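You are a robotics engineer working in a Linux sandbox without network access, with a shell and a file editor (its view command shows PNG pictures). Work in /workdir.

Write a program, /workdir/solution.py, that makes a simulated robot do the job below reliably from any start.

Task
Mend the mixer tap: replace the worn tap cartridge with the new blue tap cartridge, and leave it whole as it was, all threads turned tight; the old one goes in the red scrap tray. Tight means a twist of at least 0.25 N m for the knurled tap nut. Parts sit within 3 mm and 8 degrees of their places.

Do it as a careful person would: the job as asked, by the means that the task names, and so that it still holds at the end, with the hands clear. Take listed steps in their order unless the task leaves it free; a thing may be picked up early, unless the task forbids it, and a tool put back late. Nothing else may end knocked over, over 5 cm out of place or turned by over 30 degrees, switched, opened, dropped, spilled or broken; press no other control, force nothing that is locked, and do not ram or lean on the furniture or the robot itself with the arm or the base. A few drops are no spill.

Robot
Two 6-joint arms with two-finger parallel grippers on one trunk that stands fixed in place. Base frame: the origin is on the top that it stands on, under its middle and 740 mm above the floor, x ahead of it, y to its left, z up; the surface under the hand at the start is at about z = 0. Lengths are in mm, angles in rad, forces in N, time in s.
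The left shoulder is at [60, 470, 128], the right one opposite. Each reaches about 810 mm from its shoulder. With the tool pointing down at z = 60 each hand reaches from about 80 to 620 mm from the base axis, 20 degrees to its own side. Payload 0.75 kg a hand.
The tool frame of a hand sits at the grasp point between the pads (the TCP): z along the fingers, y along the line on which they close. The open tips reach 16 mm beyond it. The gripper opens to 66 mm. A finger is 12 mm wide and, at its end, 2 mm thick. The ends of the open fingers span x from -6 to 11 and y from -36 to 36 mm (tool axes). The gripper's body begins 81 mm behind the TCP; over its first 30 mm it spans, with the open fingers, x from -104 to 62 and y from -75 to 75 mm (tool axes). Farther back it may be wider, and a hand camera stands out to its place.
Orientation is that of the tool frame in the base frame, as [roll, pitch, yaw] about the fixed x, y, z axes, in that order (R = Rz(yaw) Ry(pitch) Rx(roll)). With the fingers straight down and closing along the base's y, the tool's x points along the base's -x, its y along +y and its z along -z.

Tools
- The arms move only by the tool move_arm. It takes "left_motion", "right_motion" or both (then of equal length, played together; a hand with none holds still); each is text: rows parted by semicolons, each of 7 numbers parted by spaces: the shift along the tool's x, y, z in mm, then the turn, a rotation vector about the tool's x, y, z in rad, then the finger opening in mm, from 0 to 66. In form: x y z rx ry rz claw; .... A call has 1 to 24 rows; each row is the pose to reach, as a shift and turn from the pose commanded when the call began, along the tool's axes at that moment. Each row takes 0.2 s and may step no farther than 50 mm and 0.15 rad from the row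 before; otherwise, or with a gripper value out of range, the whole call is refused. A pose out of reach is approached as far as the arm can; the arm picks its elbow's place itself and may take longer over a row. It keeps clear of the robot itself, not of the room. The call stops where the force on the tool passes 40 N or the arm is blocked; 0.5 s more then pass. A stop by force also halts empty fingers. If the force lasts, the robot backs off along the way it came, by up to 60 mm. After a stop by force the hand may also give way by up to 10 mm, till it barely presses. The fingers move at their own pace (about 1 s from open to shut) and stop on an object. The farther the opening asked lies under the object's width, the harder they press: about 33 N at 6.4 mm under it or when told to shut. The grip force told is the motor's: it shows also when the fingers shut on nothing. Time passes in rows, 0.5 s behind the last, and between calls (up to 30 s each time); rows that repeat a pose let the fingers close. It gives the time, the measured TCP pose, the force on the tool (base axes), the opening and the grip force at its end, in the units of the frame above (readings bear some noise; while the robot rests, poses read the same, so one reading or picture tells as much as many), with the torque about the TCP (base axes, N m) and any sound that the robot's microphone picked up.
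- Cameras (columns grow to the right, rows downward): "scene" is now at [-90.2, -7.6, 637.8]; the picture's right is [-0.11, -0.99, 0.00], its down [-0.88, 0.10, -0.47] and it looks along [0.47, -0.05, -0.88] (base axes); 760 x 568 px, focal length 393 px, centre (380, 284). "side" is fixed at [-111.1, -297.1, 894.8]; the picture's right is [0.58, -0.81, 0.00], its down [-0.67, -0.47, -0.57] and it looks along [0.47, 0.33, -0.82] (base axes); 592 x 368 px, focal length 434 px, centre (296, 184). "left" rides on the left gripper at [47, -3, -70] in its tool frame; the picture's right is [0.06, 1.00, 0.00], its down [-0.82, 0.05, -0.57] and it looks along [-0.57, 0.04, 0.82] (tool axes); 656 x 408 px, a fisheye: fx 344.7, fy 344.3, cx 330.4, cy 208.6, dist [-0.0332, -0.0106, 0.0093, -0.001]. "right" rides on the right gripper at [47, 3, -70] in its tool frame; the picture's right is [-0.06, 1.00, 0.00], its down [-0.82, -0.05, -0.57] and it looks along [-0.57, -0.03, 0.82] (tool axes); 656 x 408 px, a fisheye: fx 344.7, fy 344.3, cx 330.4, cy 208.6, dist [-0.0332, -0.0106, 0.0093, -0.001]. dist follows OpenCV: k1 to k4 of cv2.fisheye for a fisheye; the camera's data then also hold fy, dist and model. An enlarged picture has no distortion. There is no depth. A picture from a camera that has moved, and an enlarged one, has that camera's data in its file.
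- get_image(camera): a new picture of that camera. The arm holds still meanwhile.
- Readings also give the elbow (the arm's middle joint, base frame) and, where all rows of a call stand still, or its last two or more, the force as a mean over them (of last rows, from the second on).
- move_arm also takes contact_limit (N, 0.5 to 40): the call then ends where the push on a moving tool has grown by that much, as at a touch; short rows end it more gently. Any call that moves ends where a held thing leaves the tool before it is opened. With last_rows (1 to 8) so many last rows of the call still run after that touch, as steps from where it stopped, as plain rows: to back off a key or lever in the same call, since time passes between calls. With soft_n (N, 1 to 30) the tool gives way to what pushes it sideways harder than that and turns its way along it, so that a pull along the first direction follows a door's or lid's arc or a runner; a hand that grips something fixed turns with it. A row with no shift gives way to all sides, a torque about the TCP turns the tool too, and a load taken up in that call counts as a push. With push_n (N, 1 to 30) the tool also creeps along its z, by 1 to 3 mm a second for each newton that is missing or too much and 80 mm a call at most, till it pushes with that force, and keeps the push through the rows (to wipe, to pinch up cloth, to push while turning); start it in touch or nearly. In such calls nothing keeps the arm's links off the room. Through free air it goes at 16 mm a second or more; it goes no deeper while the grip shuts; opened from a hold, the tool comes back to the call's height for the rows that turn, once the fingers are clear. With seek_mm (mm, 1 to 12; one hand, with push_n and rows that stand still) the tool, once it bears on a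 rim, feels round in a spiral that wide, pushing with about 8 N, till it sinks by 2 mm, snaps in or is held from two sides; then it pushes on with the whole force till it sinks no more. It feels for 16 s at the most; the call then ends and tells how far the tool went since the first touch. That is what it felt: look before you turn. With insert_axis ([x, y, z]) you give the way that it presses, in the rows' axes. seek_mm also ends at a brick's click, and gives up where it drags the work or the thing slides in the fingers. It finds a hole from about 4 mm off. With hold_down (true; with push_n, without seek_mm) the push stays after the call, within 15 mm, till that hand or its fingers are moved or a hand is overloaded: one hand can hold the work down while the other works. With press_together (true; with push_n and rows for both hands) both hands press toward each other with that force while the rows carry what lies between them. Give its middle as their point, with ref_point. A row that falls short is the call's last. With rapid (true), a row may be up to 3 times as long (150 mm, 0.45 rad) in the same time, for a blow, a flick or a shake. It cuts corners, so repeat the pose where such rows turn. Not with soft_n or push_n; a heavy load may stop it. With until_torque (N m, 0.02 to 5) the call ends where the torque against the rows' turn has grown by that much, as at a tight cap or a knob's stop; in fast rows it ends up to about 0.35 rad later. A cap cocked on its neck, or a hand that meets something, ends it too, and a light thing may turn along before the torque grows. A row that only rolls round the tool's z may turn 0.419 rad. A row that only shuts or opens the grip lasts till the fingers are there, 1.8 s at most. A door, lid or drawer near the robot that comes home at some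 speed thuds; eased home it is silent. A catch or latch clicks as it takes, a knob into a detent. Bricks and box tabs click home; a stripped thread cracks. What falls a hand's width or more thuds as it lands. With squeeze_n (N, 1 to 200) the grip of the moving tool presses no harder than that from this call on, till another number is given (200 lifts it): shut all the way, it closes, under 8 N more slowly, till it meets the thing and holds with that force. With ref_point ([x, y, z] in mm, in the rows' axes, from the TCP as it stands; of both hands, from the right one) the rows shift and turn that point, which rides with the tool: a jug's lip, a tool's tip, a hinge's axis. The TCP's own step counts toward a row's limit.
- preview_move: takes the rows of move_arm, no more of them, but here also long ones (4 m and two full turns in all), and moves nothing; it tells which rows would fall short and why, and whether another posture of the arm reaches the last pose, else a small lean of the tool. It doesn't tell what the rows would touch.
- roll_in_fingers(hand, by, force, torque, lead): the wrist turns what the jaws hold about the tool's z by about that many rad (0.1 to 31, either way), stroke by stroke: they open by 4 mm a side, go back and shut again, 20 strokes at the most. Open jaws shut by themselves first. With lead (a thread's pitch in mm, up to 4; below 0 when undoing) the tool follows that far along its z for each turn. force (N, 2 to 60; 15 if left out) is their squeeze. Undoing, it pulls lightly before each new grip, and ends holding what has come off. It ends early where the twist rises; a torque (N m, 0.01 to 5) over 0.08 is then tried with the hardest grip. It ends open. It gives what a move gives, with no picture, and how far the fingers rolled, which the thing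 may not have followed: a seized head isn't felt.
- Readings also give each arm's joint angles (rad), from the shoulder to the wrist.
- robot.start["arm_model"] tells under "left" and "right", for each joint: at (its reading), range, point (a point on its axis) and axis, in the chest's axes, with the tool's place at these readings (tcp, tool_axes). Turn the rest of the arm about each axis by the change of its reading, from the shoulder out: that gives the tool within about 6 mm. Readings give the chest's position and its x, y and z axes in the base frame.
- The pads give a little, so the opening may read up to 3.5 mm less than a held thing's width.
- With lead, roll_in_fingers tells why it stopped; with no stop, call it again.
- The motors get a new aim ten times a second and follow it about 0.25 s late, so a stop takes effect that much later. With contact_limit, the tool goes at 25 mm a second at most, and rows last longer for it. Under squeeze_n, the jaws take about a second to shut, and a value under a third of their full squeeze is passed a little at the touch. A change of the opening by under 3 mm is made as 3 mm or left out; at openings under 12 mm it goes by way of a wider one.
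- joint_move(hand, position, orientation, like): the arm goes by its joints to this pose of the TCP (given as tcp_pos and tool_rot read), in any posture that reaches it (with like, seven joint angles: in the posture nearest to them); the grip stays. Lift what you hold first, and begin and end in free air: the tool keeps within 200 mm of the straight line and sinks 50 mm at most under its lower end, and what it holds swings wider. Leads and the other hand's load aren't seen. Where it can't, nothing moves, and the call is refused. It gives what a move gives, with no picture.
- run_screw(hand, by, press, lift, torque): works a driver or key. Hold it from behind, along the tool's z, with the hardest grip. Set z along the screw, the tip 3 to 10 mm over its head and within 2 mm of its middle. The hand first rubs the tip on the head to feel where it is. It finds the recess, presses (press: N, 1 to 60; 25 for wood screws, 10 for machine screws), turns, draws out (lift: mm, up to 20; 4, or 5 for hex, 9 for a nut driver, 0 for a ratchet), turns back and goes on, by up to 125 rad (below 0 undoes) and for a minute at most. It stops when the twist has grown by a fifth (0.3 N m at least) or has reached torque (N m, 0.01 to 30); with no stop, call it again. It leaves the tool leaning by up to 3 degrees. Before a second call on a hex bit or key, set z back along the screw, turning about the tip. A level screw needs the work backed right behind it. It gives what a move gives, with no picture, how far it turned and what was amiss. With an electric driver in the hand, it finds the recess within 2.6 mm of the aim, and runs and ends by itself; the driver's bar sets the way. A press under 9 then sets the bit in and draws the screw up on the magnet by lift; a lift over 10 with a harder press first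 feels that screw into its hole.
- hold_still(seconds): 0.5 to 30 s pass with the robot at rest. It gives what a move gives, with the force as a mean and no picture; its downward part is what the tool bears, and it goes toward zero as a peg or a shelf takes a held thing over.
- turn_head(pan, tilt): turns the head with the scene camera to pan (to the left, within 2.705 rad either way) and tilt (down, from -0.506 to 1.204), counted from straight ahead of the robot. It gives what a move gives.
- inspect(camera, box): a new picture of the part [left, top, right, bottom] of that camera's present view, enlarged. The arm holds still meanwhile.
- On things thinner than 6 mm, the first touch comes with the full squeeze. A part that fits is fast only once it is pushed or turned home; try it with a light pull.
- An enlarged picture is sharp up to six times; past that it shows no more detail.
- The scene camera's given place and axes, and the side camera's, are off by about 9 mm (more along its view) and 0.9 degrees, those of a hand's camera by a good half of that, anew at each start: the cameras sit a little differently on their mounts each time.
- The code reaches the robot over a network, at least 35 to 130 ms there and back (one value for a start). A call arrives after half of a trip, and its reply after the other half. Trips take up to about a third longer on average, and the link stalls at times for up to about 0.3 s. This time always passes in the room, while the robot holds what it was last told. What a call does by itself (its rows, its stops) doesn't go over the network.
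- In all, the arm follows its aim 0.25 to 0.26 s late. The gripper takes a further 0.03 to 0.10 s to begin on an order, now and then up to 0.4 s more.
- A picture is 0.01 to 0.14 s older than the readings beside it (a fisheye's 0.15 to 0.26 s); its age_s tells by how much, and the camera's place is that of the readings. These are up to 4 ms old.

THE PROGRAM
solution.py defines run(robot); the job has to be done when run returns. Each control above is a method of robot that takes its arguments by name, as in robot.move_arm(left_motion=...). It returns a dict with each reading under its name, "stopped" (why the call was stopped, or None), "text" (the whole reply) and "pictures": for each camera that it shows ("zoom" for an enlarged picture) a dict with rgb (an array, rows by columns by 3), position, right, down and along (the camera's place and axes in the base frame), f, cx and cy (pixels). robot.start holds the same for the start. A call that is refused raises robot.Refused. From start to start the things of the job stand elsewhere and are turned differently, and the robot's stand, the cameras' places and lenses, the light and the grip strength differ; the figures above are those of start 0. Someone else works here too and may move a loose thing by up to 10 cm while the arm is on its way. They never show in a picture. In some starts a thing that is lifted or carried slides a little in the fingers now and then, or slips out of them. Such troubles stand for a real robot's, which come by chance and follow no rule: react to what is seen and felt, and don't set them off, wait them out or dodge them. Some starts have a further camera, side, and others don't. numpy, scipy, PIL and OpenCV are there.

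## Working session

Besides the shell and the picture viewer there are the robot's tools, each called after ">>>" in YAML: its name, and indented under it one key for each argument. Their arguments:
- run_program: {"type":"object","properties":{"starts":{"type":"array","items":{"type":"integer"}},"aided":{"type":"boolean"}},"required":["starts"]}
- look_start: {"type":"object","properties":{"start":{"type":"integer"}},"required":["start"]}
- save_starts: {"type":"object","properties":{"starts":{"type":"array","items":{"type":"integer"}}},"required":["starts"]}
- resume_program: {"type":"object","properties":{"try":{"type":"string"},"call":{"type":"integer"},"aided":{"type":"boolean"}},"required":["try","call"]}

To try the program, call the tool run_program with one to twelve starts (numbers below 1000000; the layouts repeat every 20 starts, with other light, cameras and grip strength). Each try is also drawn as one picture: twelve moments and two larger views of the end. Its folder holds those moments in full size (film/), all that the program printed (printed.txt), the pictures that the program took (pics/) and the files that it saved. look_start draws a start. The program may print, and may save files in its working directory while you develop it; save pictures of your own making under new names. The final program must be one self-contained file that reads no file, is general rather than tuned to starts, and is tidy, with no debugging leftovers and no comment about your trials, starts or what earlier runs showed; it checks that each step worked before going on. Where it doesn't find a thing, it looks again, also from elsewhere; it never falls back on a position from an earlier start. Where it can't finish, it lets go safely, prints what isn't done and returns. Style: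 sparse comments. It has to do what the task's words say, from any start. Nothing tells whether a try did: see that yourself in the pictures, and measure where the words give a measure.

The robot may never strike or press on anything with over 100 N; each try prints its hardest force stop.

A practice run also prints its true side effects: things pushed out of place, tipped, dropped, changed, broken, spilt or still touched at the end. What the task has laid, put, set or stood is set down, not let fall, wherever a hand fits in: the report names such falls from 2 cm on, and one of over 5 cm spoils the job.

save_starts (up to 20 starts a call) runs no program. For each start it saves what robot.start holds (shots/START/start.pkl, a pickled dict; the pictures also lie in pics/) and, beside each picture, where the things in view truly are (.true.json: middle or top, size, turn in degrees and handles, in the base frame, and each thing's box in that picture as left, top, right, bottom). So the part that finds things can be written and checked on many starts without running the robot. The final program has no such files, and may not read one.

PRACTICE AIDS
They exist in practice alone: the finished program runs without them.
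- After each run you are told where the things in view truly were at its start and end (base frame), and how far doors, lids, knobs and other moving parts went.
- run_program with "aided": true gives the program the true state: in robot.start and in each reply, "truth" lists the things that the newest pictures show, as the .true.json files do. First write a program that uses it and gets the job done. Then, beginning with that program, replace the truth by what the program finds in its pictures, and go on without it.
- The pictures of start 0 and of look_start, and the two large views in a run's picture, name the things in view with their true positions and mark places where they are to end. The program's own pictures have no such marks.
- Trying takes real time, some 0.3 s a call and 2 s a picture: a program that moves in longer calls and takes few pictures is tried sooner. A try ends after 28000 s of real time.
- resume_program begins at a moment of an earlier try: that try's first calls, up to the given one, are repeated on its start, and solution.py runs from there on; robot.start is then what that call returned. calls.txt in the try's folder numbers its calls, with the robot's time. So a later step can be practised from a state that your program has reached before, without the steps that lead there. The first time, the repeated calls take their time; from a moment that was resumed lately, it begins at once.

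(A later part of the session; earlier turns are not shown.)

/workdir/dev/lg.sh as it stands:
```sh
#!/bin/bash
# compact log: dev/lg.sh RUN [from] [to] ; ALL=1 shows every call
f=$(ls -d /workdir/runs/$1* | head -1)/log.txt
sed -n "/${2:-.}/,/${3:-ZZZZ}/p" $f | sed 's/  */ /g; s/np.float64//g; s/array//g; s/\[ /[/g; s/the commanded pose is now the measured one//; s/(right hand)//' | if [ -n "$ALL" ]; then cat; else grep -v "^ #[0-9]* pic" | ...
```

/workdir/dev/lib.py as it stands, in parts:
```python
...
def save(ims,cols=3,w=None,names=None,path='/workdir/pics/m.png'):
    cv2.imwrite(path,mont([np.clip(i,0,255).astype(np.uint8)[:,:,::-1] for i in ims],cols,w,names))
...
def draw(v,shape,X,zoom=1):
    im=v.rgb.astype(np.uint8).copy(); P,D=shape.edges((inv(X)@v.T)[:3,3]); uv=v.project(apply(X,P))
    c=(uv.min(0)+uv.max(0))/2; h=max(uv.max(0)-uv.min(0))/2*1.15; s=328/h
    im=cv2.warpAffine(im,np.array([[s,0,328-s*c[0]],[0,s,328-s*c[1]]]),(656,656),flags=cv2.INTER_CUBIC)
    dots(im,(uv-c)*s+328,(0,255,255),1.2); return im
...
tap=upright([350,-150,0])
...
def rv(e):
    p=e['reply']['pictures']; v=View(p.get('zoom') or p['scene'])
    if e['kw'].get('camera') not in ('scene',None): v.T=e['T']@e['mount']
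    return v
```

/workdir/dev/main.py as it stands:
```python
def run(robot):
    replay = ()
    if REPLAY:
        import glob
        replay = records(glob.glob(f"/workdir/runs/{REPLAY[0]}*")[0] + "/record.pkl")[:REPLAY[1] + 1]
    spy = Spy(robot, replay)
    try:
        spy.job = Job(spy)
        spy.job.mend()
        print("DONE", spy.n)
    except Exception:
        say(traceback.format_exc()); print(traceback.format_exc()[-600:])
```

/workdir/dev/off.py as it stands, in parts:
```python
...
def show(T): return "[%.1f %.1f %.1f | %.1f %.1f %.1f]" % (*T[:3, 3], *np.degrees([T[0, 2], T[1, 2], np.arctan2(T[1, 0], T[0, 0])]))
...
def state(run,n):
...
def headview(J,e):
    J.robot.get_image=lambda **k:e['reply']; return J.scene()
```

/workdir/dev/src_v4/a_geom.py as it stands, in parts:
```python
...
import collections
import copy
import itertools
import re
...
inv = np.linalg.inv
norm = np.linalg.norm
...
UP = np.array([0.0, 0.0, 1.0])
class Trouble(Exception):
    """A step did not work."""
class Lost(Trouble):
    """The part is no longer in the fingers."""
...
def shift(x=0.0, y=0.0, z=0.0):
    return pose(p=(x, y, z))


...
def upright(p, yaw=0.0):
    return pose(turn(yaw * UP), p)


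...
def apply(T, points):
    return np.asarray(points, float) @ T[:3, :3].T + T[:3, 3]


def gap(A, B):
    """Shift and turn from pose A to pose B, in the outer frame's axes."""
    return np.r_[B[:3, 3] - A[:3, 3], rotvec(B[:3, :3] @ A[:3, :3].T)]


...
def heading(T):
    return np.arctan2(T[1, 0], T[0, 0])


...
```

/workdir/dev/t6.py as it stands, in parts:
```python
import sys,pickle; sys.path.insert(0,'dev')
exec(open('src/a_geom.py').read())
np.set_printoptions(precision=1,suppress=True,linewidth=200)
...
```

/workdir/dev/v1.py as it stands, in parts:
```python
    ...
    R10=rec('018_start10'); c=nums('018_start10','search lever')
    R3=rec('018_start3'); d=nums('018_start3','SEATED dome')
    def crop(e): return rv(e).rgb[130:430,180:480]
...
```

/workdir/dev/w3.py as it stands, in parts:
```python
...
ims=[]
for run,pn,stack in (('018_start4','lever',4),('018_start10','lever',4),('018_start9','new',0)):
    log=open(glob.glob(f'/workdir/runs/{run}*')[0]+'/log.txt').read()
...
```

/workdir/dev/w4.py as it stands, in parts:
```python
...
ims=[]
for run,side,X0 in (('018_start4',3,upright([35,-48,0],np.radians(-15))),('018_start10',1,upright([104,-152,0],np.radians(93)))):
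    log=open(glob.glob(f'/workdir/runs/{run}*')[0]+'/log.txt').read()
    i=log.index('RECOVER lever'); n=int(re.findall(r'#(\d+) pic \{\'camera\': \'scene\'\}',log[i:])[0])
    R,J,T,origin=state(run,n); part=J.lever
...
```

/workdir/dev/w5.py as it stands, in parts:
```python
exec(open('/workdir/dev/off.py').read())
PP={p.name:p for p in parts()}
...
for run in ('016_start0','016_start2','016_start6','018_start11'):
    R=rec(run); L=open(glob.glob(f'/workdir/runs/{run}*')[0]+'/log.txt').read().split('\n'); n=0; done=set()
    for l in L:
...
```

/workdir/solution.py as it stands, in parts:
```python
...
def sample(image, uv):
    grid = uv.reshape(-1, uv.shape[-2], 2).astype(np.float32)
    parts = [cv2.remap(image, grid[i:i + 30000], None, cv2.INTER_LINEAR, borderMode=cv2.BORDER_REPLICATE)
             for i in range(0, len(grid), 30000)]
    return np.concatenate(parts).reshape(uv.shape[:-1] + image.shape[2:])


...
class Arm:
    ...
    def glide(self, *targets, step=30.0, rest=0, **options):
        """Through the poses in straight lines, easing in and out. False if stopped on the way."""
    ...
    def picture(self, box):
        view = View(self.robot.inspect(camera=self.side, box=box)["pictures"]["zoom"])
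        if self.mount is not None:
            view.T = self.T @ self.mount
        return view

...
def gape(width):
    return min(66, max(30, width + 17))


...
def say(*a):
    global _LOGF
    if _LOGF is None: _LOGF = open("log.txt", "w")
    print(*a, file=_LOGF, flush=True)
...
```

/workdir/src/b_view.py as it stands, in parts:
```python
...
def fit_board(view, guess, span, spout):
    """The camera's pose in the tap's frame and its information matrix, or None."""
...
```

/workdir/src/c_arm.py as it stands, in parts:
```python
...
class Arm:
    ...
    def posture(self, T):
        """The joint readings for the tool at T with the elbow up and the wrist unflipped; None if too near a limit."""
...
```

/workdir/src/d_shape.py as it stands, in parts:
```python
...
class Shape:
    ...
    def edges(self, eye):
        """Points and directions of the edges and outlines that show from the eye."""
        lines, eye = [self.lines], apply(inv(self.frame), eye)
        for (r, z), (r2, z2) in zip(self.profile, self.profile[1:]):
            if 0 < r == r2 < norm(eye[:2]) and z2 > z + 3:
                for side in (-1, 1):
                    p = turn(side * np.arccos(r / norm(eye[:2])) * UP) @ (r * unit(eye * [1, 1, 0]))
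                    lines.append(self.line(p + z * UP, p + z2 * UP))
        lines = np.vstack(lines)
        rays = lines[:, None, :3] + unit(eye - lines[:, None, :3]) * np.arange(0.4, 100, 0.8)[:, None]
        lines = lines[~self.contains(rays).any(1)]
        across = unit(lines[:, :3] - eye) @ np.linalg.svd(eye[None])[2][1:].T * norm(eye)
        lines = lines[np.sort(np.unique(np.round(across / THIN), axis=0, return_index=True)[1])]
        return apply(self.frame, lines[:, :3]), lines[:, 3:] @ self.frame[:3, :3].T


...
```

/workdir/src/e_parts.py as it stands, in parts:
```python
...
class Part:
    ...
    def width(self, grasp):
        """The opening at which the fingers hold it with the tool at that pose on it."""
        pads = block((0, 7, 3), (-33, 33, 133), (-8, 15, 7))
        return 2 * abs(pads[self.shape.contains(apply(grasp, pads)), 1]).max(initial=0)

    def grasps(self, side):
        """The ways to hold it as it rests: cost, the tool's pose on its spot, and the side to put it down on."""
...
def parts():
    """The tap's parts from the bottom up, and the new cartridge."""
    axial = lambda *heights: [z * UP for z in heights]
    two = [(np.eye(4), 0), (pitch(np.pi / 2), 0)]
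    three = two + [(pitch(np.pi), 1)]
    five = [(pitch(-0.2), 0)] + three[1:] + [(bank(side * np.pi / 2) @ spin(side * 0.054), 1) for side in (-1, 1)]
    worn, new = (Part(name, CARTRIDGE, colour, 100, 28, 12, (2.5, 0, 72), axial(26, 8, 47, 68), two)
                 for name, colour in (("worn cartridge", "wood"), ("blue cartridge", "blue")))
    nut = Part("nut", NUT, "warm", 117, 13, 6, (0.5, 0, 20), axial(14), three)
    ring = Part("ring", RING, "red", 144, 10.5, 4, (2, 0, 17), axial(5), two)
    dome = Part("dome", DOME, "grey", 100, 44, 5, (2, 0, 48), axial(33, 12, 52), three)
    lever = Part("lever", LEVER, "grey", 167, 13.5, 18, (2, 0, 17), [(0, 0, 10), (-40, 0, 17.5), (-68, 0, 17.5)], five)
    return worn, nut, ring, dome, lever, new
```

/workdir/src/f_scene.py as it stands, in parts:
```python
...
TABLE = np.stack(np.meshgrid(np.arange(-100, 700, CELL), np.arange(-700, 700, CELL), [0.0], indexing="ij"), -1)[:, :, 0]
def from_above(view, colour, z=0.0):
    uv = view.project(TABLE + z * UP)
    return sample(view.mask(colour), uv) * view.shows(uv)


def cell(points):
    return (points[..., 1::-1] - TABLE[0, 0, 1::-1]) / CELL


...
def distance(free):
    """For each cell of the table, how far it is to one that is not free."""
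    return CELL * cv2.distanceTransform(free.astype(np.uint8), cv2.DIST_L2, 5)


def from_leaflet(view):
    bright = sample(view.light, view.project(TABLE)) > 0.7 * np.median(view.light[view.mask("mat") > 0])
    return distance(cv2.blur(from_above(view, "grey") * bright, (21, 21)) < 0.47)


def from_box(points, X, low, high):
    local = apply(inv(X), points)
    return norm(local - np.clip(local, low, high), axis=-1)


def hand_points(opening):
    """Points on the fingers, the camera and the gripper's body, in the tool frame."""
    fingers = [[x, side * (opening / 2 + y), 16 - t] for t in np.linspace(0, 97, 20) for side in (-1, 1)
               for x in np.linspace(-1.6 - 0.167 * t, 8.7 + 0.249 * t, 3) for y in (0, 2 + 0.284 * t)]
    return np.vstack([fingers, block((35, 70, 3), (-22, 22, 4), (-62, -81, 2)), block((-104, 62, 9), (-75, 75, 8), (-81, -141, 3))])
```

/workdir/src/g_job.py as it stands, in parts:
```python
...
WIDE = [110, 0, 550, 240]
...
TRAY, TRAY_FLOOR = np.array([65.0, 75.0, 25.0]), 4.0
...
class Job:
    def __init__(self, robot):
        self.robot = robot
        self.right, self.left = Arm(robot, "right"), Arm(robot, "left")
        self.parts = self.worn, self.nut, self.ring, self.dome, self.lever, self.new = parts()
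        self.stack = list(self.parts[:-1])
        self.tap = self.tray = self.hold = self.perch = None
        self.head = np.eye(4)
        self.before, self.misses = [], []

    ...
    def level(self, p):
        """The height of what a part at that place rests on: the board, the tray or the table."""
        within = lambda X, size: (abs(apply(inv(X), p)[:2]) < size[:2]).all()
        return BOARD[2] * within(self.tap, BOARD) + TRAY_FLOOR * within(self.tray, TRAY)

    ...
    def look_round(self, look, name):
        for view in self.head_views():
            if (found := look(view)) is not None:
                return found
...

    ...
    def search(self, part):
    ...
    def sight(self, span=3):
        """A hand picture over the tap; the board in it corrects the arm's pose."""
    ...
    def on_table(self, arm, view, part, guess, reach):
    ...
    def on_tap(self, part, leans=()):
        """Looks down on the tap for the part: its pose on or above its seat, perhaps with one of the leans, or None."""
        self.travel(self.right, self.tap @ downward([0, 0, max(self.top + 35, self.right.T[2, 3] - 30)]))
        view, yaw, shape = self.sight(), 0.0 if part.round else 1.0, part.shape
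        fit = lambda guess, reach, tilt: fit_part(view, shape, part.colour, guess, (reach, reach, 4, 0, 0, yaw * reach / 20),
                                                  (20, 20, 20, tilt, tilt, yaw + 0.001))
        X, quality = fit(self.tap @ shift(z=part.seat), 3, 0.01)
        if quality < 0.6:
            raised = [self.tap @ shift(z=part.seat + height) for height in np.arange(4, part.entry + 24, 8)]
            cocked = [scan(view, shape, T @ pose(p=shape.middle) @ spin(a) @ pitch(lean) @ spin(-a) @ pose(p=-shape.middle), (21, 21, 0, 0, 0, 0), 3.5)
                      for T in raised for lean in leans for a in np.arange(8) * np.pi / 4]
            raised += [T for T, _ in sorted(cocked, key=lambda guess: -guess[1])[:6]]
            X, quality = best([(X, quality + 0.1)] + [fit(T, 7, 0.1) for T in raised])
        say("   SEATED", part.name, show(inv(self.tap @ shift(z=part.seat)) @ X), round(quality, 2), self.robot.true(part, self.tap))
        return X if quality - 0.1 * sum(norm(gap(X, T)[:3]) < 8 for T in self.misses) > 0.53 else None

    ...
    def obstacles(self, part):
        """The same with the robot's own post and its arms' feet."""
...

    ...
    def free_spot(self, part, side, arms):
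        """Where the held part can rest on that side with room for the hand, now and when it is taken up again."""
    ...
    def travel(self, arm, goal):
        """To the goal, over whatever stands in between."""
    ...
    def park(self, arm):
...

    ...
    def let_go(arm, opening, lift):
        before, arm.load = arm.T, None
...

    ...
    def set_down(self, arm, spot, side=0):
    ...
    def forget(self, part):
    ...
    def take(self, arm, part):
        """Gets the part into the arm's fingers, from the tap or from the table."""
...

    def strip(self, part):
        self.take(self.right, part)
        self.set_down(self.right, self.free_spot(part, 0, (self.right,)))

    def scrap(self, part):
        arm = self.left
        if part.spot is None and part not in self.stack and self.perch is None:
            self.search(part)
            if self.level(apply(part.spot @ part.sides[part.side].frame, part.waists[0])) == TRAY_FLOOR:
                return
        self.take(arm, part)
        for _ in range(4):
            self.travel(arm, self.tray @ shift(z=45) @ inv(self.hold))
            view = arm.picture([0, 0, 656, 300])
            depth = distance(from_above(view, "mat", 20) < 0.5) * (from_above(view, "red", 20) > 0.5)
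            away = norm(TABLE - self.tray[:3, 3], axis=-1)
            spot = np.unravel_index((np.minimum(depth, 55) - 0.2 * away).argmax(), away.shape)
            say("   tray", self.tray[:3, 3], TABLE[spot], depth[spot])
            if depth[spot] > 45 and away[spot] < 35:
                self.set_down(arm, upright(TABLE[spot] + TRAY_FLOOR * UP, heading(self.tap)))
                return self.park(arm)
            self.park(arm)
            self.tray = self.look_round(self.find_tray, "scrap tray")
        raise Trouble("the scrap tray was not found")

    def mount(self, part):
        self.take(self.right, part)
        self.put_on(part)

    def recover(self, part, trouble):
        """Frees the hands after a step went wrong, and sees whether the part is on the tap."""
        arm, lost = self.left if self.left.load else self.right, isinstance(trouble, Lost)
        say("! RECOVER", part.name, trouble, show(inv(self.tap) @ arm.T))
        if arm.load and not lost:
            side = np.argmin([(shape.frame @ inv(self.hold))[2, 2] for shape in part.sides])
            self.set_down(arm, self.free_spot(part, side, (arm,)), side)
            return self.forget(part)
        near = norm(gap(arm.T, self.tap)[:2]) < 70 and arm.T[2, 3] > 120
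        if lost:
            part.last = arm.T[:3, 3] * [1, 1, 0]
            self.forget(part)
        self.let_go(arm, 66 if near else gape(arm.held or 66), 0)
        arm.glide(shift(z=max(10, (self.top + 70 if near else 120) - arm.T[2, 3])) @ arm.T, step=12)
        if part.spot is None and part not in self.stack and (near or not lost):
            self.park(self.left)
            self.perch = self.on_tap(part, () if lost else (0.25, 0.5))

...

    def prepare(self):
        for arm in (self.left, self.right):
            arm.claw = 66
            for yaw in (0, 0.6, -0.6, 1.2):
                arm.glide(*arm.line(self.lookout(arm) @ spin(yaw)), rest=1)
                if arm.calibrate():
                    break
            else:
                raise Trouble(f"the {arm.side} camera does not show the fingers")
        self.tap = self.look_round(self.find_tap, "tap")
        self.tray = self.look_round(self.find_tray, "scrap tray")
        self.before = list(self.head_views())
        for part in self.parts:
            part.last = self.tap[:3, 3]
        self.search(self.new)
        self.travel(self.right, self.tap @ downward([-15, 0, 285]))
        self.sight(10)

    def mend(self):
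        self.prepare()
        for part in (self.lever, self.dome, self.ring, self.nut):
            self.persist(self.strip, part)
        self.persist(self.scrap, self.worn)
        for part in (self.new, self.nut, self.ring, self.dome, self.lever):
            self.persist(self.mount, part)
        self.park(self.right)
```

```bash
cd /workdir && cat > dev/w6.py <<'P'
exec(open('/workdir/dev/off.py').read())
for run,side,X in (('018_start4',3,upright([25.8,-80.1,0],np.radians(-14.6))),('018_start10',1,upright([104.3,-154.3,0],np.radians(93)))):
    log=open(glob.glob(f'/workdir/runs/{run}*')[0]+'/log.txt').read()
    i=log.index('RECOVER lever'); n=int(re.findall(r'#(\d+) pic \{\'camera\': \'scene\'\}',log[i:])[0])
    R,J,T,origin=state(run,n); part=J.lever; J.stack=J.stack[:4]
    v=headview(J,R[n]); J.leaflet=from_leaflet(v); print(show(J.tap),J.right.limits.ravel())
    for cost,g,after in part.grasps(side):
        w=part.width(inv(part.sides[side].frame)@g); P=apply(X@g,hand_points(w+10)); P[:,2]+=8*(P[:,2]<30)
        d=[from_box(P,*b).min() for b in J.obstacles(part)]
        if sorted(d)[1]>1 or 1: print(round(cost),after,show(X@g),'low %.0f'%P[:,2].min(),[k for k,x in enumerate(d) if x<1],J.right.posture(X@g) is not None) if len([x for x in d if x<1])<2 and cost<35 else 0
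P
python dev/w6.py | awk 'NR%2==1' | cut -c1-150 | head -50
```

```text
[250.0 -42.6 -0.0 | 0.0 0.0 -0.8] [-3.05  3.05 -1.82  1.22  0.03  3.11 -3.05  3.05 -1.83  2.2  -3.05  3.05]
20 3 [31.7 -71.3 24.9 | 0.0 0.0 165.4] low 17 [8] True
23 3 [29.0 -70.6 25.5 | 16.4 -4.3 165.4] low 16 [8] True
26 3 [20.9 -68.5 21.8 | 29.0 -7.5 -14.6] low 15 [8] True
26 3 [35.8 -72.4 21.8 | -29.0 7.5 165.4] low 15 [3] True
1 1 [25.1 -69.6 25.0 | 36.6 -9.5 165.4] low 15 [8] True
0 1 [24.4 -69.4 24.7 | 39.8 -10.4 165.4] low 15 [8] True
[195.4 -112.9 -0.0 | 0.0 0.0 -0.5] [-3.05  3.05 -1.82  1.22  0.03  3.11 -3.05  3.05 -1.83  2.2  -3.05  3.05]
26 1 [103.3 -136.1 65.1 | -0.9 16.9 -87.0] low 47 [2] True
28 1 [103.8 -144.5 61.3 | -1.6 29.9 93.0] low 47 [2] True
31 1 [103.8 -145.7 59.3 | -2.2 41.0 93.0] low 41 [] False
32 1 [103.5 -138.5 93.0 | -1.6 29.9 -87.0] low 75 [3] True
34 1 [103.6 -140.8 92.3 | -2.2 41.0 -87.0] low 75 [3] False
```

```bash
cd /workdir && sed -i 's/(-68, 0, 17.5)/(-76, 0, 17.5)/' src/e_parts.py && sed -i '/^THIN = 1.8$/d; s/across \/ THIN/across \/ 1.8/' src/d_shape.py && cat > dev/w7.py <<'P'
exec(open('/workdir/dev/off.py').read())
ims=[]
for run,pn,stack,k in (('018_start3','dome',3,0),('018_start3','dome',3,1),('018_start4','lever',4,0),('018_start10','lever',4,1),('018_start9','new',0,0)):
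    log=open(glob.glob(f'/workdir/runs/{run}*')[0]+'/log.txt').read()
    i=log.index('RECOVER '+('blue' if pn=='new' else pn)); n=int(re.findall(r'#(\d+) pic [^\n]*\n   sight[^\n]*\n   SEATED',log[i:])[k])
    R,J,T,origin=state(run,n); part=getattr(J,pn); J.stack=J.stack[:stack]
    v=rv(R[n]); g=fit_board(v,inv(J.tap)@v.T,3,False); v.T=J.tap@g[0]
    J.travel=lambda *a:0; J.sight=lambda:v; t=time.time()
    X=J.on_tap(part,(0.25,0.5)); print(round(time.time()-t,1))
    ims.append(v.rgb if X is None else draw(v,part.shape,X))
save(ims,3,500)
P
python dev/w7.py | cut -c1-200
```

```text
   SEATED dome [-3.0 -0.8 35.5 | -25.7 -2.5 -0.3] 0.68 TRUE c=-17 -2 164 foot=122 yaw=0 tilt=29
3.8
   SEATED dome [-1.3 -0.2 37.0 | -27.4 -2.9 -0.4] 0.81 TRUE c=-17 -2 164 foot=122 yaw=0 tilt=29
3.6
   SEATED lever [-6.9 -8.5 14.3 | 12.6 3.3 -0.9] 0.39 TRUE c=-254 -23 15 foot=-4 yaw=-104 tilt=90
5.9
   SEATED lever [-2.9 -3.2 -1.5 | 0.3 0.0 -0.8] 0.45 TRUE c=-90 -32 51 foot=0 yaw=93 tilt=90
6.4
   SEATED blue cartridge [-1.5 0.0 -4.2 | 0.1 -0.4 -5.7] 0.1 TRUE c=-100 -90 17 foot=-5 yaw=145 tilt=90
4.9
```

```bash
cd /workdir && python - <<'P'
def sub(f,a,b):
    s=open(f).read(); assert s.count(a)==1,(f,a,s.count(a)); open(f,'w').write(s.replace(a,b))
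def cut(f,a,b,new):
    s=open(f).read(); i=s.index(a); j=s.index(b,i) if b else len(s); open(f,'w').write(s[:i]+new+s[j:])
G='src/g_job.py'
sub(G,"max(self.top + 35, self.right.T[2, 3] - 30)]))","np.clip(self.right.T[2, 3], self.top + 35, self.top + 75)]))")
cut(G,'    def scrap(','    def mount(','''    def scrap(self, part):
        arm = self.left
        if part.spot is None and part not in self.stack and self.perch is None:
            self.search(part)
            self.tray = self.look_round(self.find_tray, "scrap tray")
            if self.level(apply(part.spot @ part.sides[part.side].frame, part.waists[0])) == TRAY_FLOOR:
                return
        self.take(arm, part)
        self.set_down(arm, self.tray_spot(arm))
        view = arm.picture(WIDE)
        if self.on_table(arm, view, part, part.spot, 7) is None or sample(from_mat(view), cell(part.spot[None, None, :3, 3])) < 25:
            raise Lost(f"the {part.name} does not stand in the tray")
        self.park(arm)

''')
sub(G,'''    def strip(self, part):''','''    def tray_spot(self, arm):
        """A spot in the middle of the tray as the hand sees it, for the tray may have been moved."""
        for _ in range(4):
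            self.travel(arm, self.tray @ shift(z=45) @ inv(self.hold))
            view = arm.picture([0, 0, 656, 300])
            depth = from_mat(view) * (from_above(view, "red", 20) > 0.5)
            away = norm(TABLE - self.tray[:3, 3], axis=-1)
            spot = np.unravel_index((np.minimum(depth, 55) - 0.2 * away).argmax(), away.shape)
            say("   tray", self.tray[:3, 3], TABLE[spot], depth[spot])
            if depth[spot] > 45 and away[spot] < 35:
                return upright(TABLE[spot] + TRAY_FLOOR * UP, heading(self.tap))
            self.park(arm)
            self.tray = self.look_round(self.find_tray, "scrap tray")
        raise Trouble("the scrap tray was not found")

    def strip(self, part):''')
sub('src/f_scene.py','''def from_leaflet(''','''def from_mat(view):
    return distance(cv2.medianBlur(from_above(view, "mat", 20), 3) < 0.5)


def from_leaflet(''')
cut(G,'    def recover(','    def prepare(','''    def free_hand(self, part, lost):
        """Puts down what is held, or opens the fingers and lifts them. True if the part may have stayed on the tap."""
        arm = self.left if self.left.load or self.left.T[2, 3] < 200 else self.right
        if arm.load and not lost:
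            side = np.argmin([(shape.frame @ inv(self.hold))[2, 2] for shape in part.sides])
            self.set_down(arm, self.free_spot(part, side, (arm,)), side)
            self.forget(part)
            return False
        near = norm(gap(arm.T, self.tap)[:2]) < 90 and arm.T[2, 3] > 120
        if lost:
            part.last = arm.T[:3, 3] * [1, 1, 0]
            self.forget(part)
        self.let_go(arm, 66 if near else gape(arm.held or 66), 0)
        arm.glide(shift(z=max(10, (self.top + 70 if near else 120) - arm.T[2, 3])) @ arm.T, step=12)
        return near or not lost

    def recover(self, part, trouble):
        lost = isinstance(trouble, Lost)
        say("! RECOVER", part.name, trouble, show(inv(self.tap) @ self.right.T))
        if self.free_hand(part, lost) and part.spot is None and part not in self.stack:
            self.park(self.left)
            self.perch = self.on_tap(part, () if lost else (0.25, 0.5))

    def persist(self, step, part):
        say({"strip": "TAKE OFF", "scrap": "SCRAP", "mount": "PUT ON"}[step.__name__], part.name)
        trouble = None
        for _ in range(7):
            try:
                if trouble:
                    self.recover(part, trouble)
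                return step(part)
            except self.mishaps as error:
                trouble = error
                say(traceback.format_exc()) if not isinstance(error, Trouble) else 0
        with contextlib.suppress(*self.mishaps):
            self.free_hand(part, isinstance(trouble, Lost))
        raise trouble

''')
cut(G,'    def mend(',None,'''    def mend(self):
        steps = [(f"take off the {part.name}", self.strip, part) for part in self.stack[:0:-1]]
        steps += [("put the worn cartridge in the tray", self.scrap, self.worn)]
        steps += [(f"fit the {part.name}", self.mount, part) for part in (self.new, *self.stack[1:])]
        try:
            self.prepare()
            while steps:
                self.persist(*steps[0][1:])
                del steps[0]
            print("The tap is mended and the worn cartridge is in the tray.")
        except self.mishaps as trouble:
            print(f"Stopped: {trouble}. Not done:", "; ".join(step[0] for step in steps))
        for arm in (self.right, self.left):
            with contextlib.suppress(*self.mishaps):
                if self.tray is not None:
                    self.park(arm)


def run(robot):
    Job(robot).mend()
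''')
sub(G,'''        self.robot = robot
        self.right''','''        self.robot, self.mishaps = robot, (Trouble, robot.Refused, ValueError)
        self.right''')
sub('src/a_geom.py','import copy\n','import contextlib\nimport copy\n')
P
cat > dev/final.py <<'P'
# builds the final solution.py: the sources without the development lines
import glob,re
out=[]
for f in sorted(glob.glob('/workdir/src/[a-y]_*.py')):
    out+=[l for l in open(f) if not re.match(r'\s*say\(',l)]
s=''.join(out).rstrip('\n')+'\n'
assert not re.search(r'\b(say|show|traceback)\(|\.true\(p',s)
open('/workdir/solution.py','w').write(s); compile(s,'s','exec'); print(len(out),'lines')
P
python dev/final.py; python -m pyflakes solution.py 2>&1 | head; sed -i 's/print("DONE", spy.n)/print("calls", spy.n)/' dev/main.py; dev/build.sh && tail -18 solution.py | head -5
```

```text
1497 lines
python3.13: No module named pyflakes
    with open(path, "rb") as f:
        while True:
            try: out.append(pickle.load(f))
            except (EOFError, pickle.UnpicklingError): return out
REPLAY = None
```

>>> run_program:
  starts: [12,13,14,15,16,17]
  aided: true

```text
start 12: the program ran to its end; ended at 545 s after 466 calls; force stops 0; side effects: none; picture: runs/019_start12/film.png
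truly, at the start (base frame, mm): blue tap cartridge middle [252.0, -271.0, 40.0], turned 23.0 degrees; chrome dome middle [250.0, -50.0, 131.0], turned -90.0 degrees; mixer lever middle [216.0, -50.0, 178.0], turned -90.0 degrees; red scrap tray top [220.0, 280.0, 4.0], turned -90.0 degrees; red scrap tray middle [220.0, 280.0, 13.0], turned -90.0 degrees; mixer tap leaflet middle [521.0, 1.0, 133.0], turned -101.0 degrees
truly, at the end (base frame, mm): blue tap cartridge middle [248.0, -50.0, 140.0], turned -90.0 degrees; chrome dome middle [250.0, -50.0, 131.0], turned -90.0 degrees; mixer lever middle [216.0, -50.0, 178.0], turned -90.0 degrees; worn tap cartridge middle [205.0, 294.0, 44.0], turned -90.0 degrees; red scrap tray top [220.0, 280.0, 4.0], turned -90.0 degrees; red scrap tray middle [220.0, 280.0, 13.0], turned -90.0 degrees
The tap is mended and the worn cartridge is in the tray.
calls 466

start 13: the program ran to its end; ended at 561 s after 488 calls; force stops 0; side effects: none; picture: runs/019_start13/film.png
truly, at the start (base frame, mm): blue tap cartridge middle [237.0, -238.0, 40.0], turned 34.0 degrees; chrome dome middle [200.0, -100.0, 131.0], turned -90.0 degrees; mixer lever middle [166.0, -100.0, 178.0], turned -90.0 degrees; red scrap tray top [170.0, 230.0, 4.0], turned -90.0 degrees; red scrap tray middle [170.0, 230.0, 13.0], turned -90.0 degrees; mixer tap leaflet middle [440.0, 20.0, 133.0], turned -96.0 degrees
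truly, at the end (base frame, mm): blue tap cartridge middle [198.0, -100.0, 140.0], turned -89.0 degrees; chrome dome middle [200.0, -101.0, 131.0], turned -89.0 degrees; mixer lever middle [166.0, -100.0, 178.0], turned -90.0 degrees; worn tap cartridge middle [156.0, 244.0, 44.0], turned -90.0 degrees; red scrap tray top [170.0, 230.0, 4.0], turned -90.0 degrees; red scrap tray middle [170.0, 230.0, 13.0], turned -90.0 degrees
The tap is mended and the worn cartridge is in the tray.
calls 488

start 14: the program ran to its end; ended at 654 s after 522 calls; force stops 1, the hardest at 58 N; side effects: none; picture: runs/019_start14/film.png
truly, at the start (base frame, mm): blue tap cartridge middle [196.0, -172.0, 40.0], turned 154.0 degrees; chrome dome middle [350.0, -150.0, 131.0], turned -90.0 degrees; mixer lever middle [316.0, -150.0, 178.0], turned -90.0 degrees; red scrap tray top [320.0, 180.0, 4.0], turned -90.0 degrees; mixer tap leaflet middle [571.0, -245.0, 133.0], turned -88.0 degrees; red scrap tray middle [320.0, 180.0, 13.0], turned -90.0 degrees
truly, at the end (base frame, mm): blue tap cartridge middle [348.0, -149.0, 140.0], turned -89.0 degrees; chrome dome middle [350.0, -151.0, 131.0], turned -90.0 degrees; mixer lever middle [316.0, -150.0, 178.0], turned -90.0 degrees; worn tap cartridge middle [307.0, 188.0, 44.0], turned -90.0 degrees; red scrap tray top [320.0, 180.0, 4.0], turned -90.0 degrees; red scrap tray middle [320.0, 180.0, 13.0], turned -90.0 degrees; mixer tap leaflet middle [571.0, -245.0, 133.0], turned -88.0 degrees
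The tap is mended and the worn cartridge is in the tray.
calls 522

start 15: the program ran to its end; ended at 666 s after 548 calls; force stops 0; side effects: none; picture: runs/019_start15/film.png
truly, at the start (base frame, mm): blue tap cartridge middle [188.0, -230.0, 40.0], turned 60.0 degrees; chrome dome middle [200.0, -100.0, 131.0], turned -90.0 degrees; mixer lever middle [165.0, -100.0, 178.0], turned -90.0 degrees; red scrap tray top [170.0, 230.0, 4.0], turned -90.0 degrees; mixer tap leaflet middle [465.0, -139.0, 133.0], turned -98.0 degrees; red scrap tray middle [170.0, 230.0, 13.0], turned -90.0 degrees
truly, at the end (base frame, mm): blue tap cartridge middle [198.0, -100.0, 140.0], turned -89.0 degrees; chrome dome middle [201.0, -100.0, 131.0], turned -89.0 degrees; mixer lever middle [165.0, -100.0, 178.0], turned -90.0 degrees; worn tap cartridge middle [157.0, 243.0, 44.0], turned -90.0 degrees; red scrap tray top [170.0, 230.0, 4.0], turned -90.0 degrees; red scrap tray middle [170.0, 230.0, 13.0], turned -90.0 degrees; mixer tap leaflet middle [465.0, -139.0, 133.0], turned -98.0 degrees
The tap is mended and the worn cartridge is in the tray.
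calls 548

start 16: the program ran to its end; ended at 558 s after 450 calls; force stops 0; side effects: none; picture: runs/019_start16/film.png
truly, at the start (base frame, mm): blue tap cartridge middle [110.0, -289.0, 40.0], turned -81.0 degrees; chrome dome middle [250.0, -50.0, 131.0], turned -90.0 degrees; mixer lever middle [216.0, -50.0, 178.0], turned -90.0 degrees; red scrap tray top [220.0, 280.0, 4.0], turned -90.0 degrees; mixer tap leaflet middle [470.0, -55.0, 133.0], turned -108.0 degrees; red scrap tray middle [220.0, 280.0, 13.0], turned -90.0 degrees
truly, at the end (base frame, mm): blue tap cartridge middle [248.0, -50.0, 140.0], turned -90.0 degrees; chrome dome middle [250.0, -49.0, 131.0], turned -89.0 degrees; mixer lever middle [216.0, -50.0, 178.0], turned -90.0 degrees; worn tap cartridge middle [207.0, 292.0, 44.0], turned -89.0 degrees; red scrap tray top [220.0, 280.0, 4.0], turned -90.0 degrees; red scrap tray middle [220.0, 280.0, 13.0], turned -90.0 degrees; mixer tap leaflet middle [470.0, -55.0, 133.0], turned -108.0 degrees
The tap is mended and the worn cartridge is in the tray.
calls 450

start 17: the program ran to its end; ended at 537 s after 448 calls; force stops 0; side effects: none; picture: runs/019_start17/film.png
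truly, at the start (base frame, mm): blue tap cartridge middle [221.0, -261.0, 40.0], turned -63.0 degrees; chrome dome middle [250.0, -50.0, 131.0], turned -90.0 degrees; mixer lever middle [216.0, -50.0, 178.0], turned -90.0 degrees; red scrap tray top [220.0, 280.0, 4.0], turned -90.0 degrees; mixer tap leaflet middle [483.0, -84.0, 133.0], turned -70.0 degrees; red scrap tray middle [220.0, 280.0, 13.0], turned -90.0 degrees
truly, at the end (base frame, mm): blue tap cartridge middle [248.0, -49.0, 140.0], turned -89.0 degrees; chrome dome middle [251.0, -50.0, 131.0], turned -90.0 degrees; mixer lever middle [216.0, -50.0, 178.0], turned -90.0 degrees; worn tap cartridge middle [212.0, 290.0, 44.0], turned -89.0 degrees; red scrap tray top [220.0, 280.0, 4.0], turned -90.0 degrees; red scrap tray middle [220.0, 280.0, 13.0], turned -90.0 degrees; mixer tap leaflet middle [483.0, -84.0, 133.0], turned -70.0 degrees
The tap is mended and the worn cartridge is in the tray.
calls 448
```

```bash
cd /workdir; cp -r src dev/src_v5; for s in 12 13 14 15 16 17; do echo "== $s"; W=170 dev/odd.sh 019_start$s | head -40; done
```

```text
== 12
  > TAK lever  > TAK dome
 in hand dome [0.9 -0.0 4.8 | 0.1 -0.1 -0.0] 0.73 at [-0.2 -3.8 199.9 | 0.3 -0.1 0.2] TRUE c=-1 -3 233 foot=202 yaw=0 tilt=0
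 in hand dome [1.0 -0.0 4.8 | 0.0 -0.1 -0.0] 0.64 at [-30.9 -143.6 24.5 | -0.6 -0.8 0.0] TRUE c=-35 -140 57 foot=25 yaw=0 tilt=1  > TAK ring  > TAK nut  > SCR worn cartridge
 preview 17 left hand would fall short: row 12, 13, 14, 15, 16, 17 (row 12: the arm would meet the other arm; short by 5.0 mm and 0.0 rad; no clear posture reaches the las  > PUT blue cartridge  > PUT nut
 twists [0. -0.12 0.09 0.34 0.45] 0.05  > PUT ring  > PUT dome  > PUT lever
== 13
  > TAK lever  > TAK dome  > TAK ring  > TAK nut
 in hand nut [-1.0 -0.1 4.8 | 0.1 0.0 -0.0] 0.79 at [-1.2 -0.6 197.0 | 0.4 0.2 0.2] TRUE c=-2 0 212 foot=198 yaw=-72 tilt=0
 in hand nut [-1.0 -0.1 4.9 | -0.0 -0.1 0.0] 0.85 at [-156.3 -55.6 30.4 | -0.9 -1.5 -0.1] TRUE c=-156 -58 45 foot=30 yaw=-72 tilt=2  > SCR worn cartridge
 preview 17 left hand would fall short: row 13, 14, 15, 16, 17 (row 13: the arm would meet the other arm; short by 18.0 mm and 0.0 rad; no clear posture reaches the last p
 in hand worn cartridge [-2.6 -0.7 -13.6 | -0.0 0.7 0.7] 0.45 at [-36.3 347.7 9.7 | 0.1 0.9 0.2] TRUE c=-43 345 45 foot=4 yaw=-1 tilt=2  > PUT blue cartridge
 preview 11 right hand would fall short: row 9, 10, 11 (row 9: joint 6 at its end (1 is at the shoulder); short by 4.0 mm and 0.593 rad; another posture of the arm reaches
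 grasp right [-0.0 -21.2 4.0 | 0.0 16.9 90.0] 0 0 30
 in hand blue cartridge [21.7 -0.5 2.1 | -16.8 0.5 -90.4] 0.47 at [32.1 -140.8 19.4 | 1.1 0.7 122.9] TRUE c=36 -141 62 foot=21 yaw=124 tilt=1
 in hand blue cartridge [21.9 -0.3 1.1 | -16.6 0.3 -90.3] 0.5 at [212.7 -271.3 28.7 | 0.0 -1.0 0.5] TRUE c=215 -269 73 foot=33 yaw=1 tilt=1  > PUT nut
 twists [0. -0.11 0.13 0.38 0.42 0.46] 0.04  > PUT ring  > PUT dome  > PUT lever
== 14
  > TAK lever  > TAK dome  > TAK ring  > TAK nut
 #165 t=221.2 r 14 [0. 0. 0. 0. 0. -5.4 0. ] p=[381.9, -149.8, 151.0] w=11.2 stopped in row 7 (right hand): the force on the tool passed its limit at 58 N (the readings ar
 ! RECOVER nut the nut slipped out of the fingers [34.0 0.6 150.5 | 4.2 2.6 -177.6]
 SEATED nut [0.0 0.0 5.1 | 0.1 -0.0 0.0] 0.66 TRUE c=0 0 135 foot=121 yaw=19 tilt=0  > SCR worn cartridge
 preview 18 left hand would fall short: row 14, 15, 16, 17, 18 (row 14: the arm would meet the other arm; short by 21.0 mm and 0.0 rad; no clear posture reaches the last p  > PUT blue cartridge
 grasp right [0.0 0.0 0.0 | 0.0 0.0 90.0] 0 0 30  > PUT nut
 twists [0. -0.09 0.16 0.31 0.45] 0.060000000000000005  > PUT ring  > PUT dome  > PUT lever
 sight NO BOARD tool [5.0 -1.5 224.0 | -0.7 0.1 -0.5]
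 in hand lever [-4.3 0.2 3.6 | 3.1 0.1 0.7] 0.56 at [0.4 0.2 166.9 | 1.2 -0.9 0.3] TRUE c=-34 0 178 foot=167 yaw=0 tilt=0
== 15
  > TAK lever  > TAK dome  > TAK ring  > TAK nut  > SCR worn cartridge
 preview 17 left hand would fall short: row 13, 14, 15, 16, 17 (row 13: the arm would meet the other arm; short by 12.0 mm and 0.0 rad; no clear posture reaches the last p
 search worn cartridge [133.44 60.29 20. ] 0.02 0.79 0.15 [124.2 56.8 0.0 | 0.0 0.0 -6.5] TRUE c=125 59 40 foot=0 yaw=-7 tilt=0
 grasp left [0.0 0.0 0.0 | 0.0 0.0 90.0] 0 0 30  > PUT blue cartridge  > PUT nut
 on table nut [230.1 -318.1 -11.9 | 0.0 -0.0 1.0] 0.0 TRUE c=244 -363 14 foot=0 yaw=-74 tilt=0
 search nut [243.43 -359.19 20. ] 0.02 0.75 0.24 0.42 [247.1 -362.5 0.0 | 0.0 0.0 0.8] TRUE c=244 -363 14 foot=0 yaw=-74 tilt=0
 twists [0. -0.15 0.11 0.32 0.47] 0.04  > PUT ring  > PUT dome
 ! stuck [0.8 3.4 44.1 | 0.0 -0.7 0.0]  > PUT lever
 sight NO BOARD tool [0.7 -2.2 225.7 | 0.7 -0.9 -0.8]
 ! stuck [-1.1 0.5 12.3 | -1.3 -1.7 -0.2]
 SEATED lever [2.6 0.5 -2.8 | 0.9 -0.3 0.3] 0.62 TRUE c=-35 0 178 foot=167 yaw=0 tilt=0
== 16
  > TAK lever
 sight NO BOARD tool [2.4 -1.1 213.7 | 0.0 -0.0 -0.1]  > TAK dome  > TAK ring  > TAK nut
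 in hand nut [-0.1 -0.0 5.4 | -1.1 -0.6 0.0] 0.77 at [0.5 -0.9 200.9 | -1.1 -0.3 -0.2] TRUE c=0 -1 215 foot=201 yaw=-71 tilt=1
 in hand nut [-0.0 -0.1 5.4 | -1.1 -0.6 0.0] 0.75 at [8.9 -274.8 25.9 | -0.5 -1.4 -0.1] TRUE c=10 -276 41 foot=27 yaw=-70 tilt=1  > SCR worn cartridge
 preview 17 left hand would fall short: row 12, 13, 14, 15, 16, 17 (row 12: the arm would meet the other arm; short by 17.0 mm and 0.0 rad; no clear posture reaches the la  > PUT blue cartridge  > PUT nut
 twists [0. -0.12 0.18 0.35 0.43 0.51] 0.055  > PUT ring  > PUT dome  > PUT lever
 sight NO BOARD tool [1.9 -1.1 227.0 | 1.3 -0.7 0.0]
== 17
  > TAK lever  > TAK dome  > TAK ring  > TAK nut
 in hand nut [-0.3 -0.3 7.5 | -0.0 -0.3 -0.0] 0.74 at [-0.9 -0.1 199.6 | 0.0 -0.2 0.1] TRUE c=-2 0 214 foot=200 yaw=-73 tilt=0
 in hand nut [-0.2 -0.3 7.6 | -0.1 -0.3 0.0] 0.76 at [101.8 -368.6 27.3 | -0.8 -1.7 -0.4] TRUE c=100 -374 43 foot=28 yaw=-74 tilt=2  > SCR worn cartridge
 preview 17 left hand would fall short: row 12, 13, 14, 15, 16, 17 (row 12: the arm would meet the other arm; short by 15.0 mm and 0.0 rad; no clear posture reaches the la  > PUT blue cartridge  > PUT nut
 twists [0. -0.02 0.15 0.36 0.39 0.43 0.54] 0.03  > PUT ring  > PUT dome  > PUT lever
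 sight NO BOARD tool [0.5 -1.1 226.7 | -0.1 -0.3 -0.2]
```

```bash
cd /workdir && ALL=1 W=330 dev/lg.sh 019_start14 "TAKE OFF nut" "SCRAP" | sed -n 8,52p
```

```text
 #115 t=136.1 r 1 [-0.46 -0.25 3.74 -0. -0. -0. 65. ] p=[347.5, -150.0, 146.4] w=65.2 g=0.2 F=[2.1, 2.0, 3.2] T=[-0.11, 0.09, -0.02] 
 #116 pic {'camera': 'right', 'box': [110, 0, 550, 240]}
 sight jump [-0.02 0.36 0.77] tool [-0.1 0.4 145.9 | -0.1 0.1 -0.2]
 #117 t=137.1 r 1 [-0.65 -0.44 1.88 -0. 0. -0. 65. ] p=[347.5, -149.7, 145.5] w=65.2 g=0.1 F=[1.5, 2.9, 1.7] T=[-0.15, 0.09, -0.01] 
 #118 t=138.1 r 1 [-0.76 -0.9 4.95 0. -0. 0.01 65. ] p=[347.7, -149.8, 141.9] w=65.2 g=0.0 F=[1.4, 1.8, 2.8] T=[-0.06, 0.1, 0.03] 
 #119 t=138.9 r 1 [-0.52 -0.74 3.35 0. 0. 0. 65. ] p=[348.3, -150.6, 138.4] w=65.2 g=0.1 F=[-0.1, -0.8, 1.2] T=[0.03, 0.0, 0.02] 
 #120 t=140.6 r 5 [0. 0. 0. 0. 0. 1.89 65. ] p=[348.8, -151.8, 137.3] w=65.2 g=0.1 F=[-1.1, -1.8, 1.2] T=[0.09, -0.08, -0.05] 
 #121 t=142.0 r 2 [0. 0. 0. 0. 0. 0. 0.] p=[347.7, -151.3, 136.3] w=49.0 g=33.2 F=[-2.0, -1.2, 2.4] T=[0.12, 0.13, 0.0] 
 #122 t=142.8 r 1 [0. 0. -4. 0. 0. 0. 0.] p=[347.7, -151.3, 136.4] w=49.0 g=32.6 F=[-2.3, 0.2, -5.4] T=[0.21, -0.26, -0.02] 
 #123 t=146.4 r 14 [0. 0. 0. 0. 0. -5.4 0. ] p=[346.8, -150.2, 137.7] w=49.0 g=33.3 F=[0.8, 1.2, 2.0] T=[-0.26, -0.25, -0.06] 
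 #124 t=147.2 r 1 [0. 0. 2.7 0. 0. 0. 0. ] p=[346.8, -150.2, 137.7] w=49.0 g=32.9 F=[0.2, 2.6, 6.8] T=[-0.45, 0.02, -0.03] 
 #125 t=148.3 r 1 [0. 0. 0. 0. 0. 0. 65.] p=[348.8, -150.9, 136.7] w=65.2 g=0.0 F=[1.1, 1.6, 0.9] T=[-0.03, 0.06, 0.04] 
 #126 t=151.7 r 14 [0. 0. 0. 0. 0. 5.4 65. ] p=[348.6, -151.4, 136.3] w=65.2 g=0.0 F=[0.9, 1.4, 2.0] T=[-0.09, 0.06, 0.02] 
 #127 t=153.1 r 2 [0. 0. 0. 0. 0. 0. 0.] p=[348.2, -150.4, 135.9] w=47.5 g=32.5 F=[-1.4, 0.0, -0.2] T=[0.11, -0.03, -0.04] 
 #128 t=153.9 r 1 [0. 0. -4. 0. 0. 0. 0.] p=[348.2, -150.4, 136.0] w=47.5 g=33.0 F=[-1.0, 0.3, -8.9] T=[0.24, -0.38, -0.06] 
 #129 t=157.4 r 14 [0. 0. 0. 0. 0. -5.4 0. ] p=[347.6, -150.0, 137.3] w=47.5 g=32.9 F=[1.3, 1.6, 0.9] T=[-0.2, -0.25, -0.08] 
 #130 t=158.2 r 1 [0. 0. 2.7 0. 0. 0. 0. ] p=[347.6, -150.0, 137.2] w=47.5 g=32.4 F=[2.7, 3.6, 7.2] T=[-0.45, -0.01, -0.04] 
 #131 t=159.3 r 1 [0. 0. 0. 0. 0. 0. 65.] p=[348.4, -150.7, 137.1] w=64.8 g=0.0 F=[1.9, 2.5, 1.6] T=[-0.07, 0.1, 0.0] 
 #132 t=162.7 r 14 [0. 0. 0. 0. 0. 5.39 65. ] p=[348.6, -151.8, 136.1] w=64.8 g=0.1 F=[-0.2, 0.6, -0.2] T=[0.02, -0.06, 0.0] 
 #133 t=164.7 r 2 [0. 0. 0. 0. 0. 0. 0.] p=[347.7, -150.9, 135.9] w=48.2 g=32.7 F=[1.0, 1.3, 0.5] T=[-0.03, 0.14, 0.03] 
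 #134 t=165.5 r 1 [0. 0. -4. 0. 0. 0. 0.] p=[347.7, -151.0, 136.0] w=48.2 g=32.7 F=[1.2, 2.1, -6.1] T=[0.16, -0.08, 0.02] 
 #135 t=169.0 r 14 [0. 0. 0. 0. 0. -5.39 0. ] p=[345.8, -150.6, 137.8] w=47.5 g=30.8 F=[-1.7, 0.6, 1.1] T=[-0.13, -0.24, -0.1] 
 #136 t=169.8 r 1 [0. 0. 2.7 0. 0. 0. 0. ] p=[345.8, -150.6, 137.8] w=47.5 g=30.6 F=[-0.8, 1.9, 5.9] T=[-0.39, 0.12, -0.04] 
 #137 t=170.8 r 1 [0. 0. 0. 0. 0. 0. 65.] p=[348.0, -150.5, 137.0] w=64.4 g=0.0 F=[3.7, 2.7, 2.4] T=[-0.05, 0.14, -0.02] 
 #138 t=174.3 r 14 [0. 0. 0. 0. 0. 5.4 65. ] p=[349.2, -151.5, 136.8] w=64.4 g=0.0 F=[1.5, 1.5, 0.9] T=[0.04, 0.07, -0.01] 
 #139 t=176.0 r 2 [0. 0. 0. 0. 0. 0. 0.] p=[347.7, -150.7, 136.7] w=49.0 g=32.8 F=[1.9, 3.2, 1.1] T=[-0.08, 0.15, -0.01] 
 #140 t=176.8 r 1 [0. 0. -4. 0. 0. 0. 0.] p=[347.7, -150.7, 136.8] w=49.0 g=33.0 F=[1.5, 2.6, -8.7] T=[0.1, -0.24, -0.04] 
 #141 t=180.3 r 14 [0. 0. 0. 0. 0. -5.4 0. ] p=[348.7, -149.7, 137.8] w=47.9 g=29.9 F=[3.5, 5.3, -2.3] T=[0.02, -0.07, 0.0] 
 #142 t=182.1 r 6 [-0.34 -0.68 -15.97 0. -0. -0. 0. ] p=[347.0, -152.4, 147.2] w=47.9 g=29.3 F=[-0.4, 1.3, -3.3] T=[0.05, -0.07, 0.0] 
 pulled 10.526593679226238 [-0.4 1.3 -3.3]
 #143 t=183.2 r 2 [0.7 0.5 15.96 -0. 0. 0. 0. ] p=[349.1, -150.5, 140.8] w=47.9 g=29.2 F=[2.7, 4.1, -0.4] T=[-0.12, 0.03, 0.02] 
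 #144 t=184.0 r 1 [0. 0. 2.7 0. 0. 0. 0. ] p=[348.7, -149.8, 138.9] w=47.9 g=30.0 F=[3.2, 4.5, 1.8] T=[-0.08, 0.09, 0.0] 
 #145 t=185.8 r 1 [0. 0. 0. 0. 0. 0. 65.] p=[348.6, -149.7, 138.9] w=64.8 g=0.1 F=[-0.9, -1.4, -0.1] T=[0.09, -0.02, -0.03] 
 #146 t=189.3 r 14 [0. 0. 0. 0. 0. 5.4 65. ] p=[349.2, -151.4, 138.1] w=64.8 g=0.1 F=[0.8, 0.0, -0.2] T=[0.08, -0.1, -0.01] 
 #147 t=190.7 r 2 [0. 0. 0. 0. 0. 0. 0.] p=[347.9, -150.8, 138.0] w=49.0 g=32.4 F=[1.7, 2.7, 0.3] T=[-0.14, 0.13, 0.05] 
 #148 t=191.5 r 1 [0. 0. -4. 0. 0. 0. 0.] p=[347.9, -150.8, 138.1] w=49.0 g=32.3 F=[1.3, 2.7, -7.2] T=[0.15, -0.14, 0.05] 
 #149 t=194.9 r 14 [0. 0. 0. 0. 0. -5.4 0. ] p=[348.0, -151.0, 139.9] w=49.0 g=32.9 F=[-0.8, 0.5, -1.0] T=[0.05, -0.06, 0.02] 
 #150 t=196.8 r 6 [-0.44 -0.61 -15.97 0. -0. -0. 0. ] p=[346.7, -153.2, 148.2] w=49.0 g=33.1 F=[0.4, -0.4, -4.5] T=[0.16, -0.1, -0.02] 
 pulled 10.238941594328907 [0.4 -0.4 -4.5]
 #151 t=197.8 r 2 [0.73 0.5 15.96 -0. 0. 0. 0. ] p=[349.3, -150.3, 143.6] w=49.0 g=32.7 F=[1.2, 2.3, 2.4] T=[-0.14, 0.07, 0.0] 
 #152 t=198.7 r 1 [0. 0. 2.7 0. 0. 0. 0. ] p=[349.0, -150.7, 140.8] w=49.0 g=32.8 F=[1.9, 3.3, 1.8] T=[-0.12, 0.08, 0.0] 
 #153 t=199.7 r 1 [0. 0. 0. 0. 0. 0. 65.] p=[348.8, -150.5, 139.7] w=65.2 g=0.1 F=[0.9, 1.7, 1.0] T=[-0.06, 0.04, 0.01] 
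 #154 t=203.1 r 14 [0. 0. 0. 0. 0. 5.39 65. ] p=[349.4, -152.5, 139.5] w=65.2 g=0.0 F=[0.5, -0.3, 0.2] T=[-0.06, 0.11, 0.0] 
 #155 t=204.5 r 2 [0. 0. 0. 0. 0. 0. 0.] p=[347.8, -151.2, 139.6] w=48.6 g=32.9 F=[-2.7, -1.5, -0.9] T=[0.08, -0.07, -0.03] 
 #156 t=205.3 r 1 [0. 0. -4. 0. 0. 0. 0.] p=[347.7, -151.3, 139.8] w=48.6 g=32.7 F=[-5.1, -4.6, -1.7] T=[0.1, -0.14, -0.03] 
```

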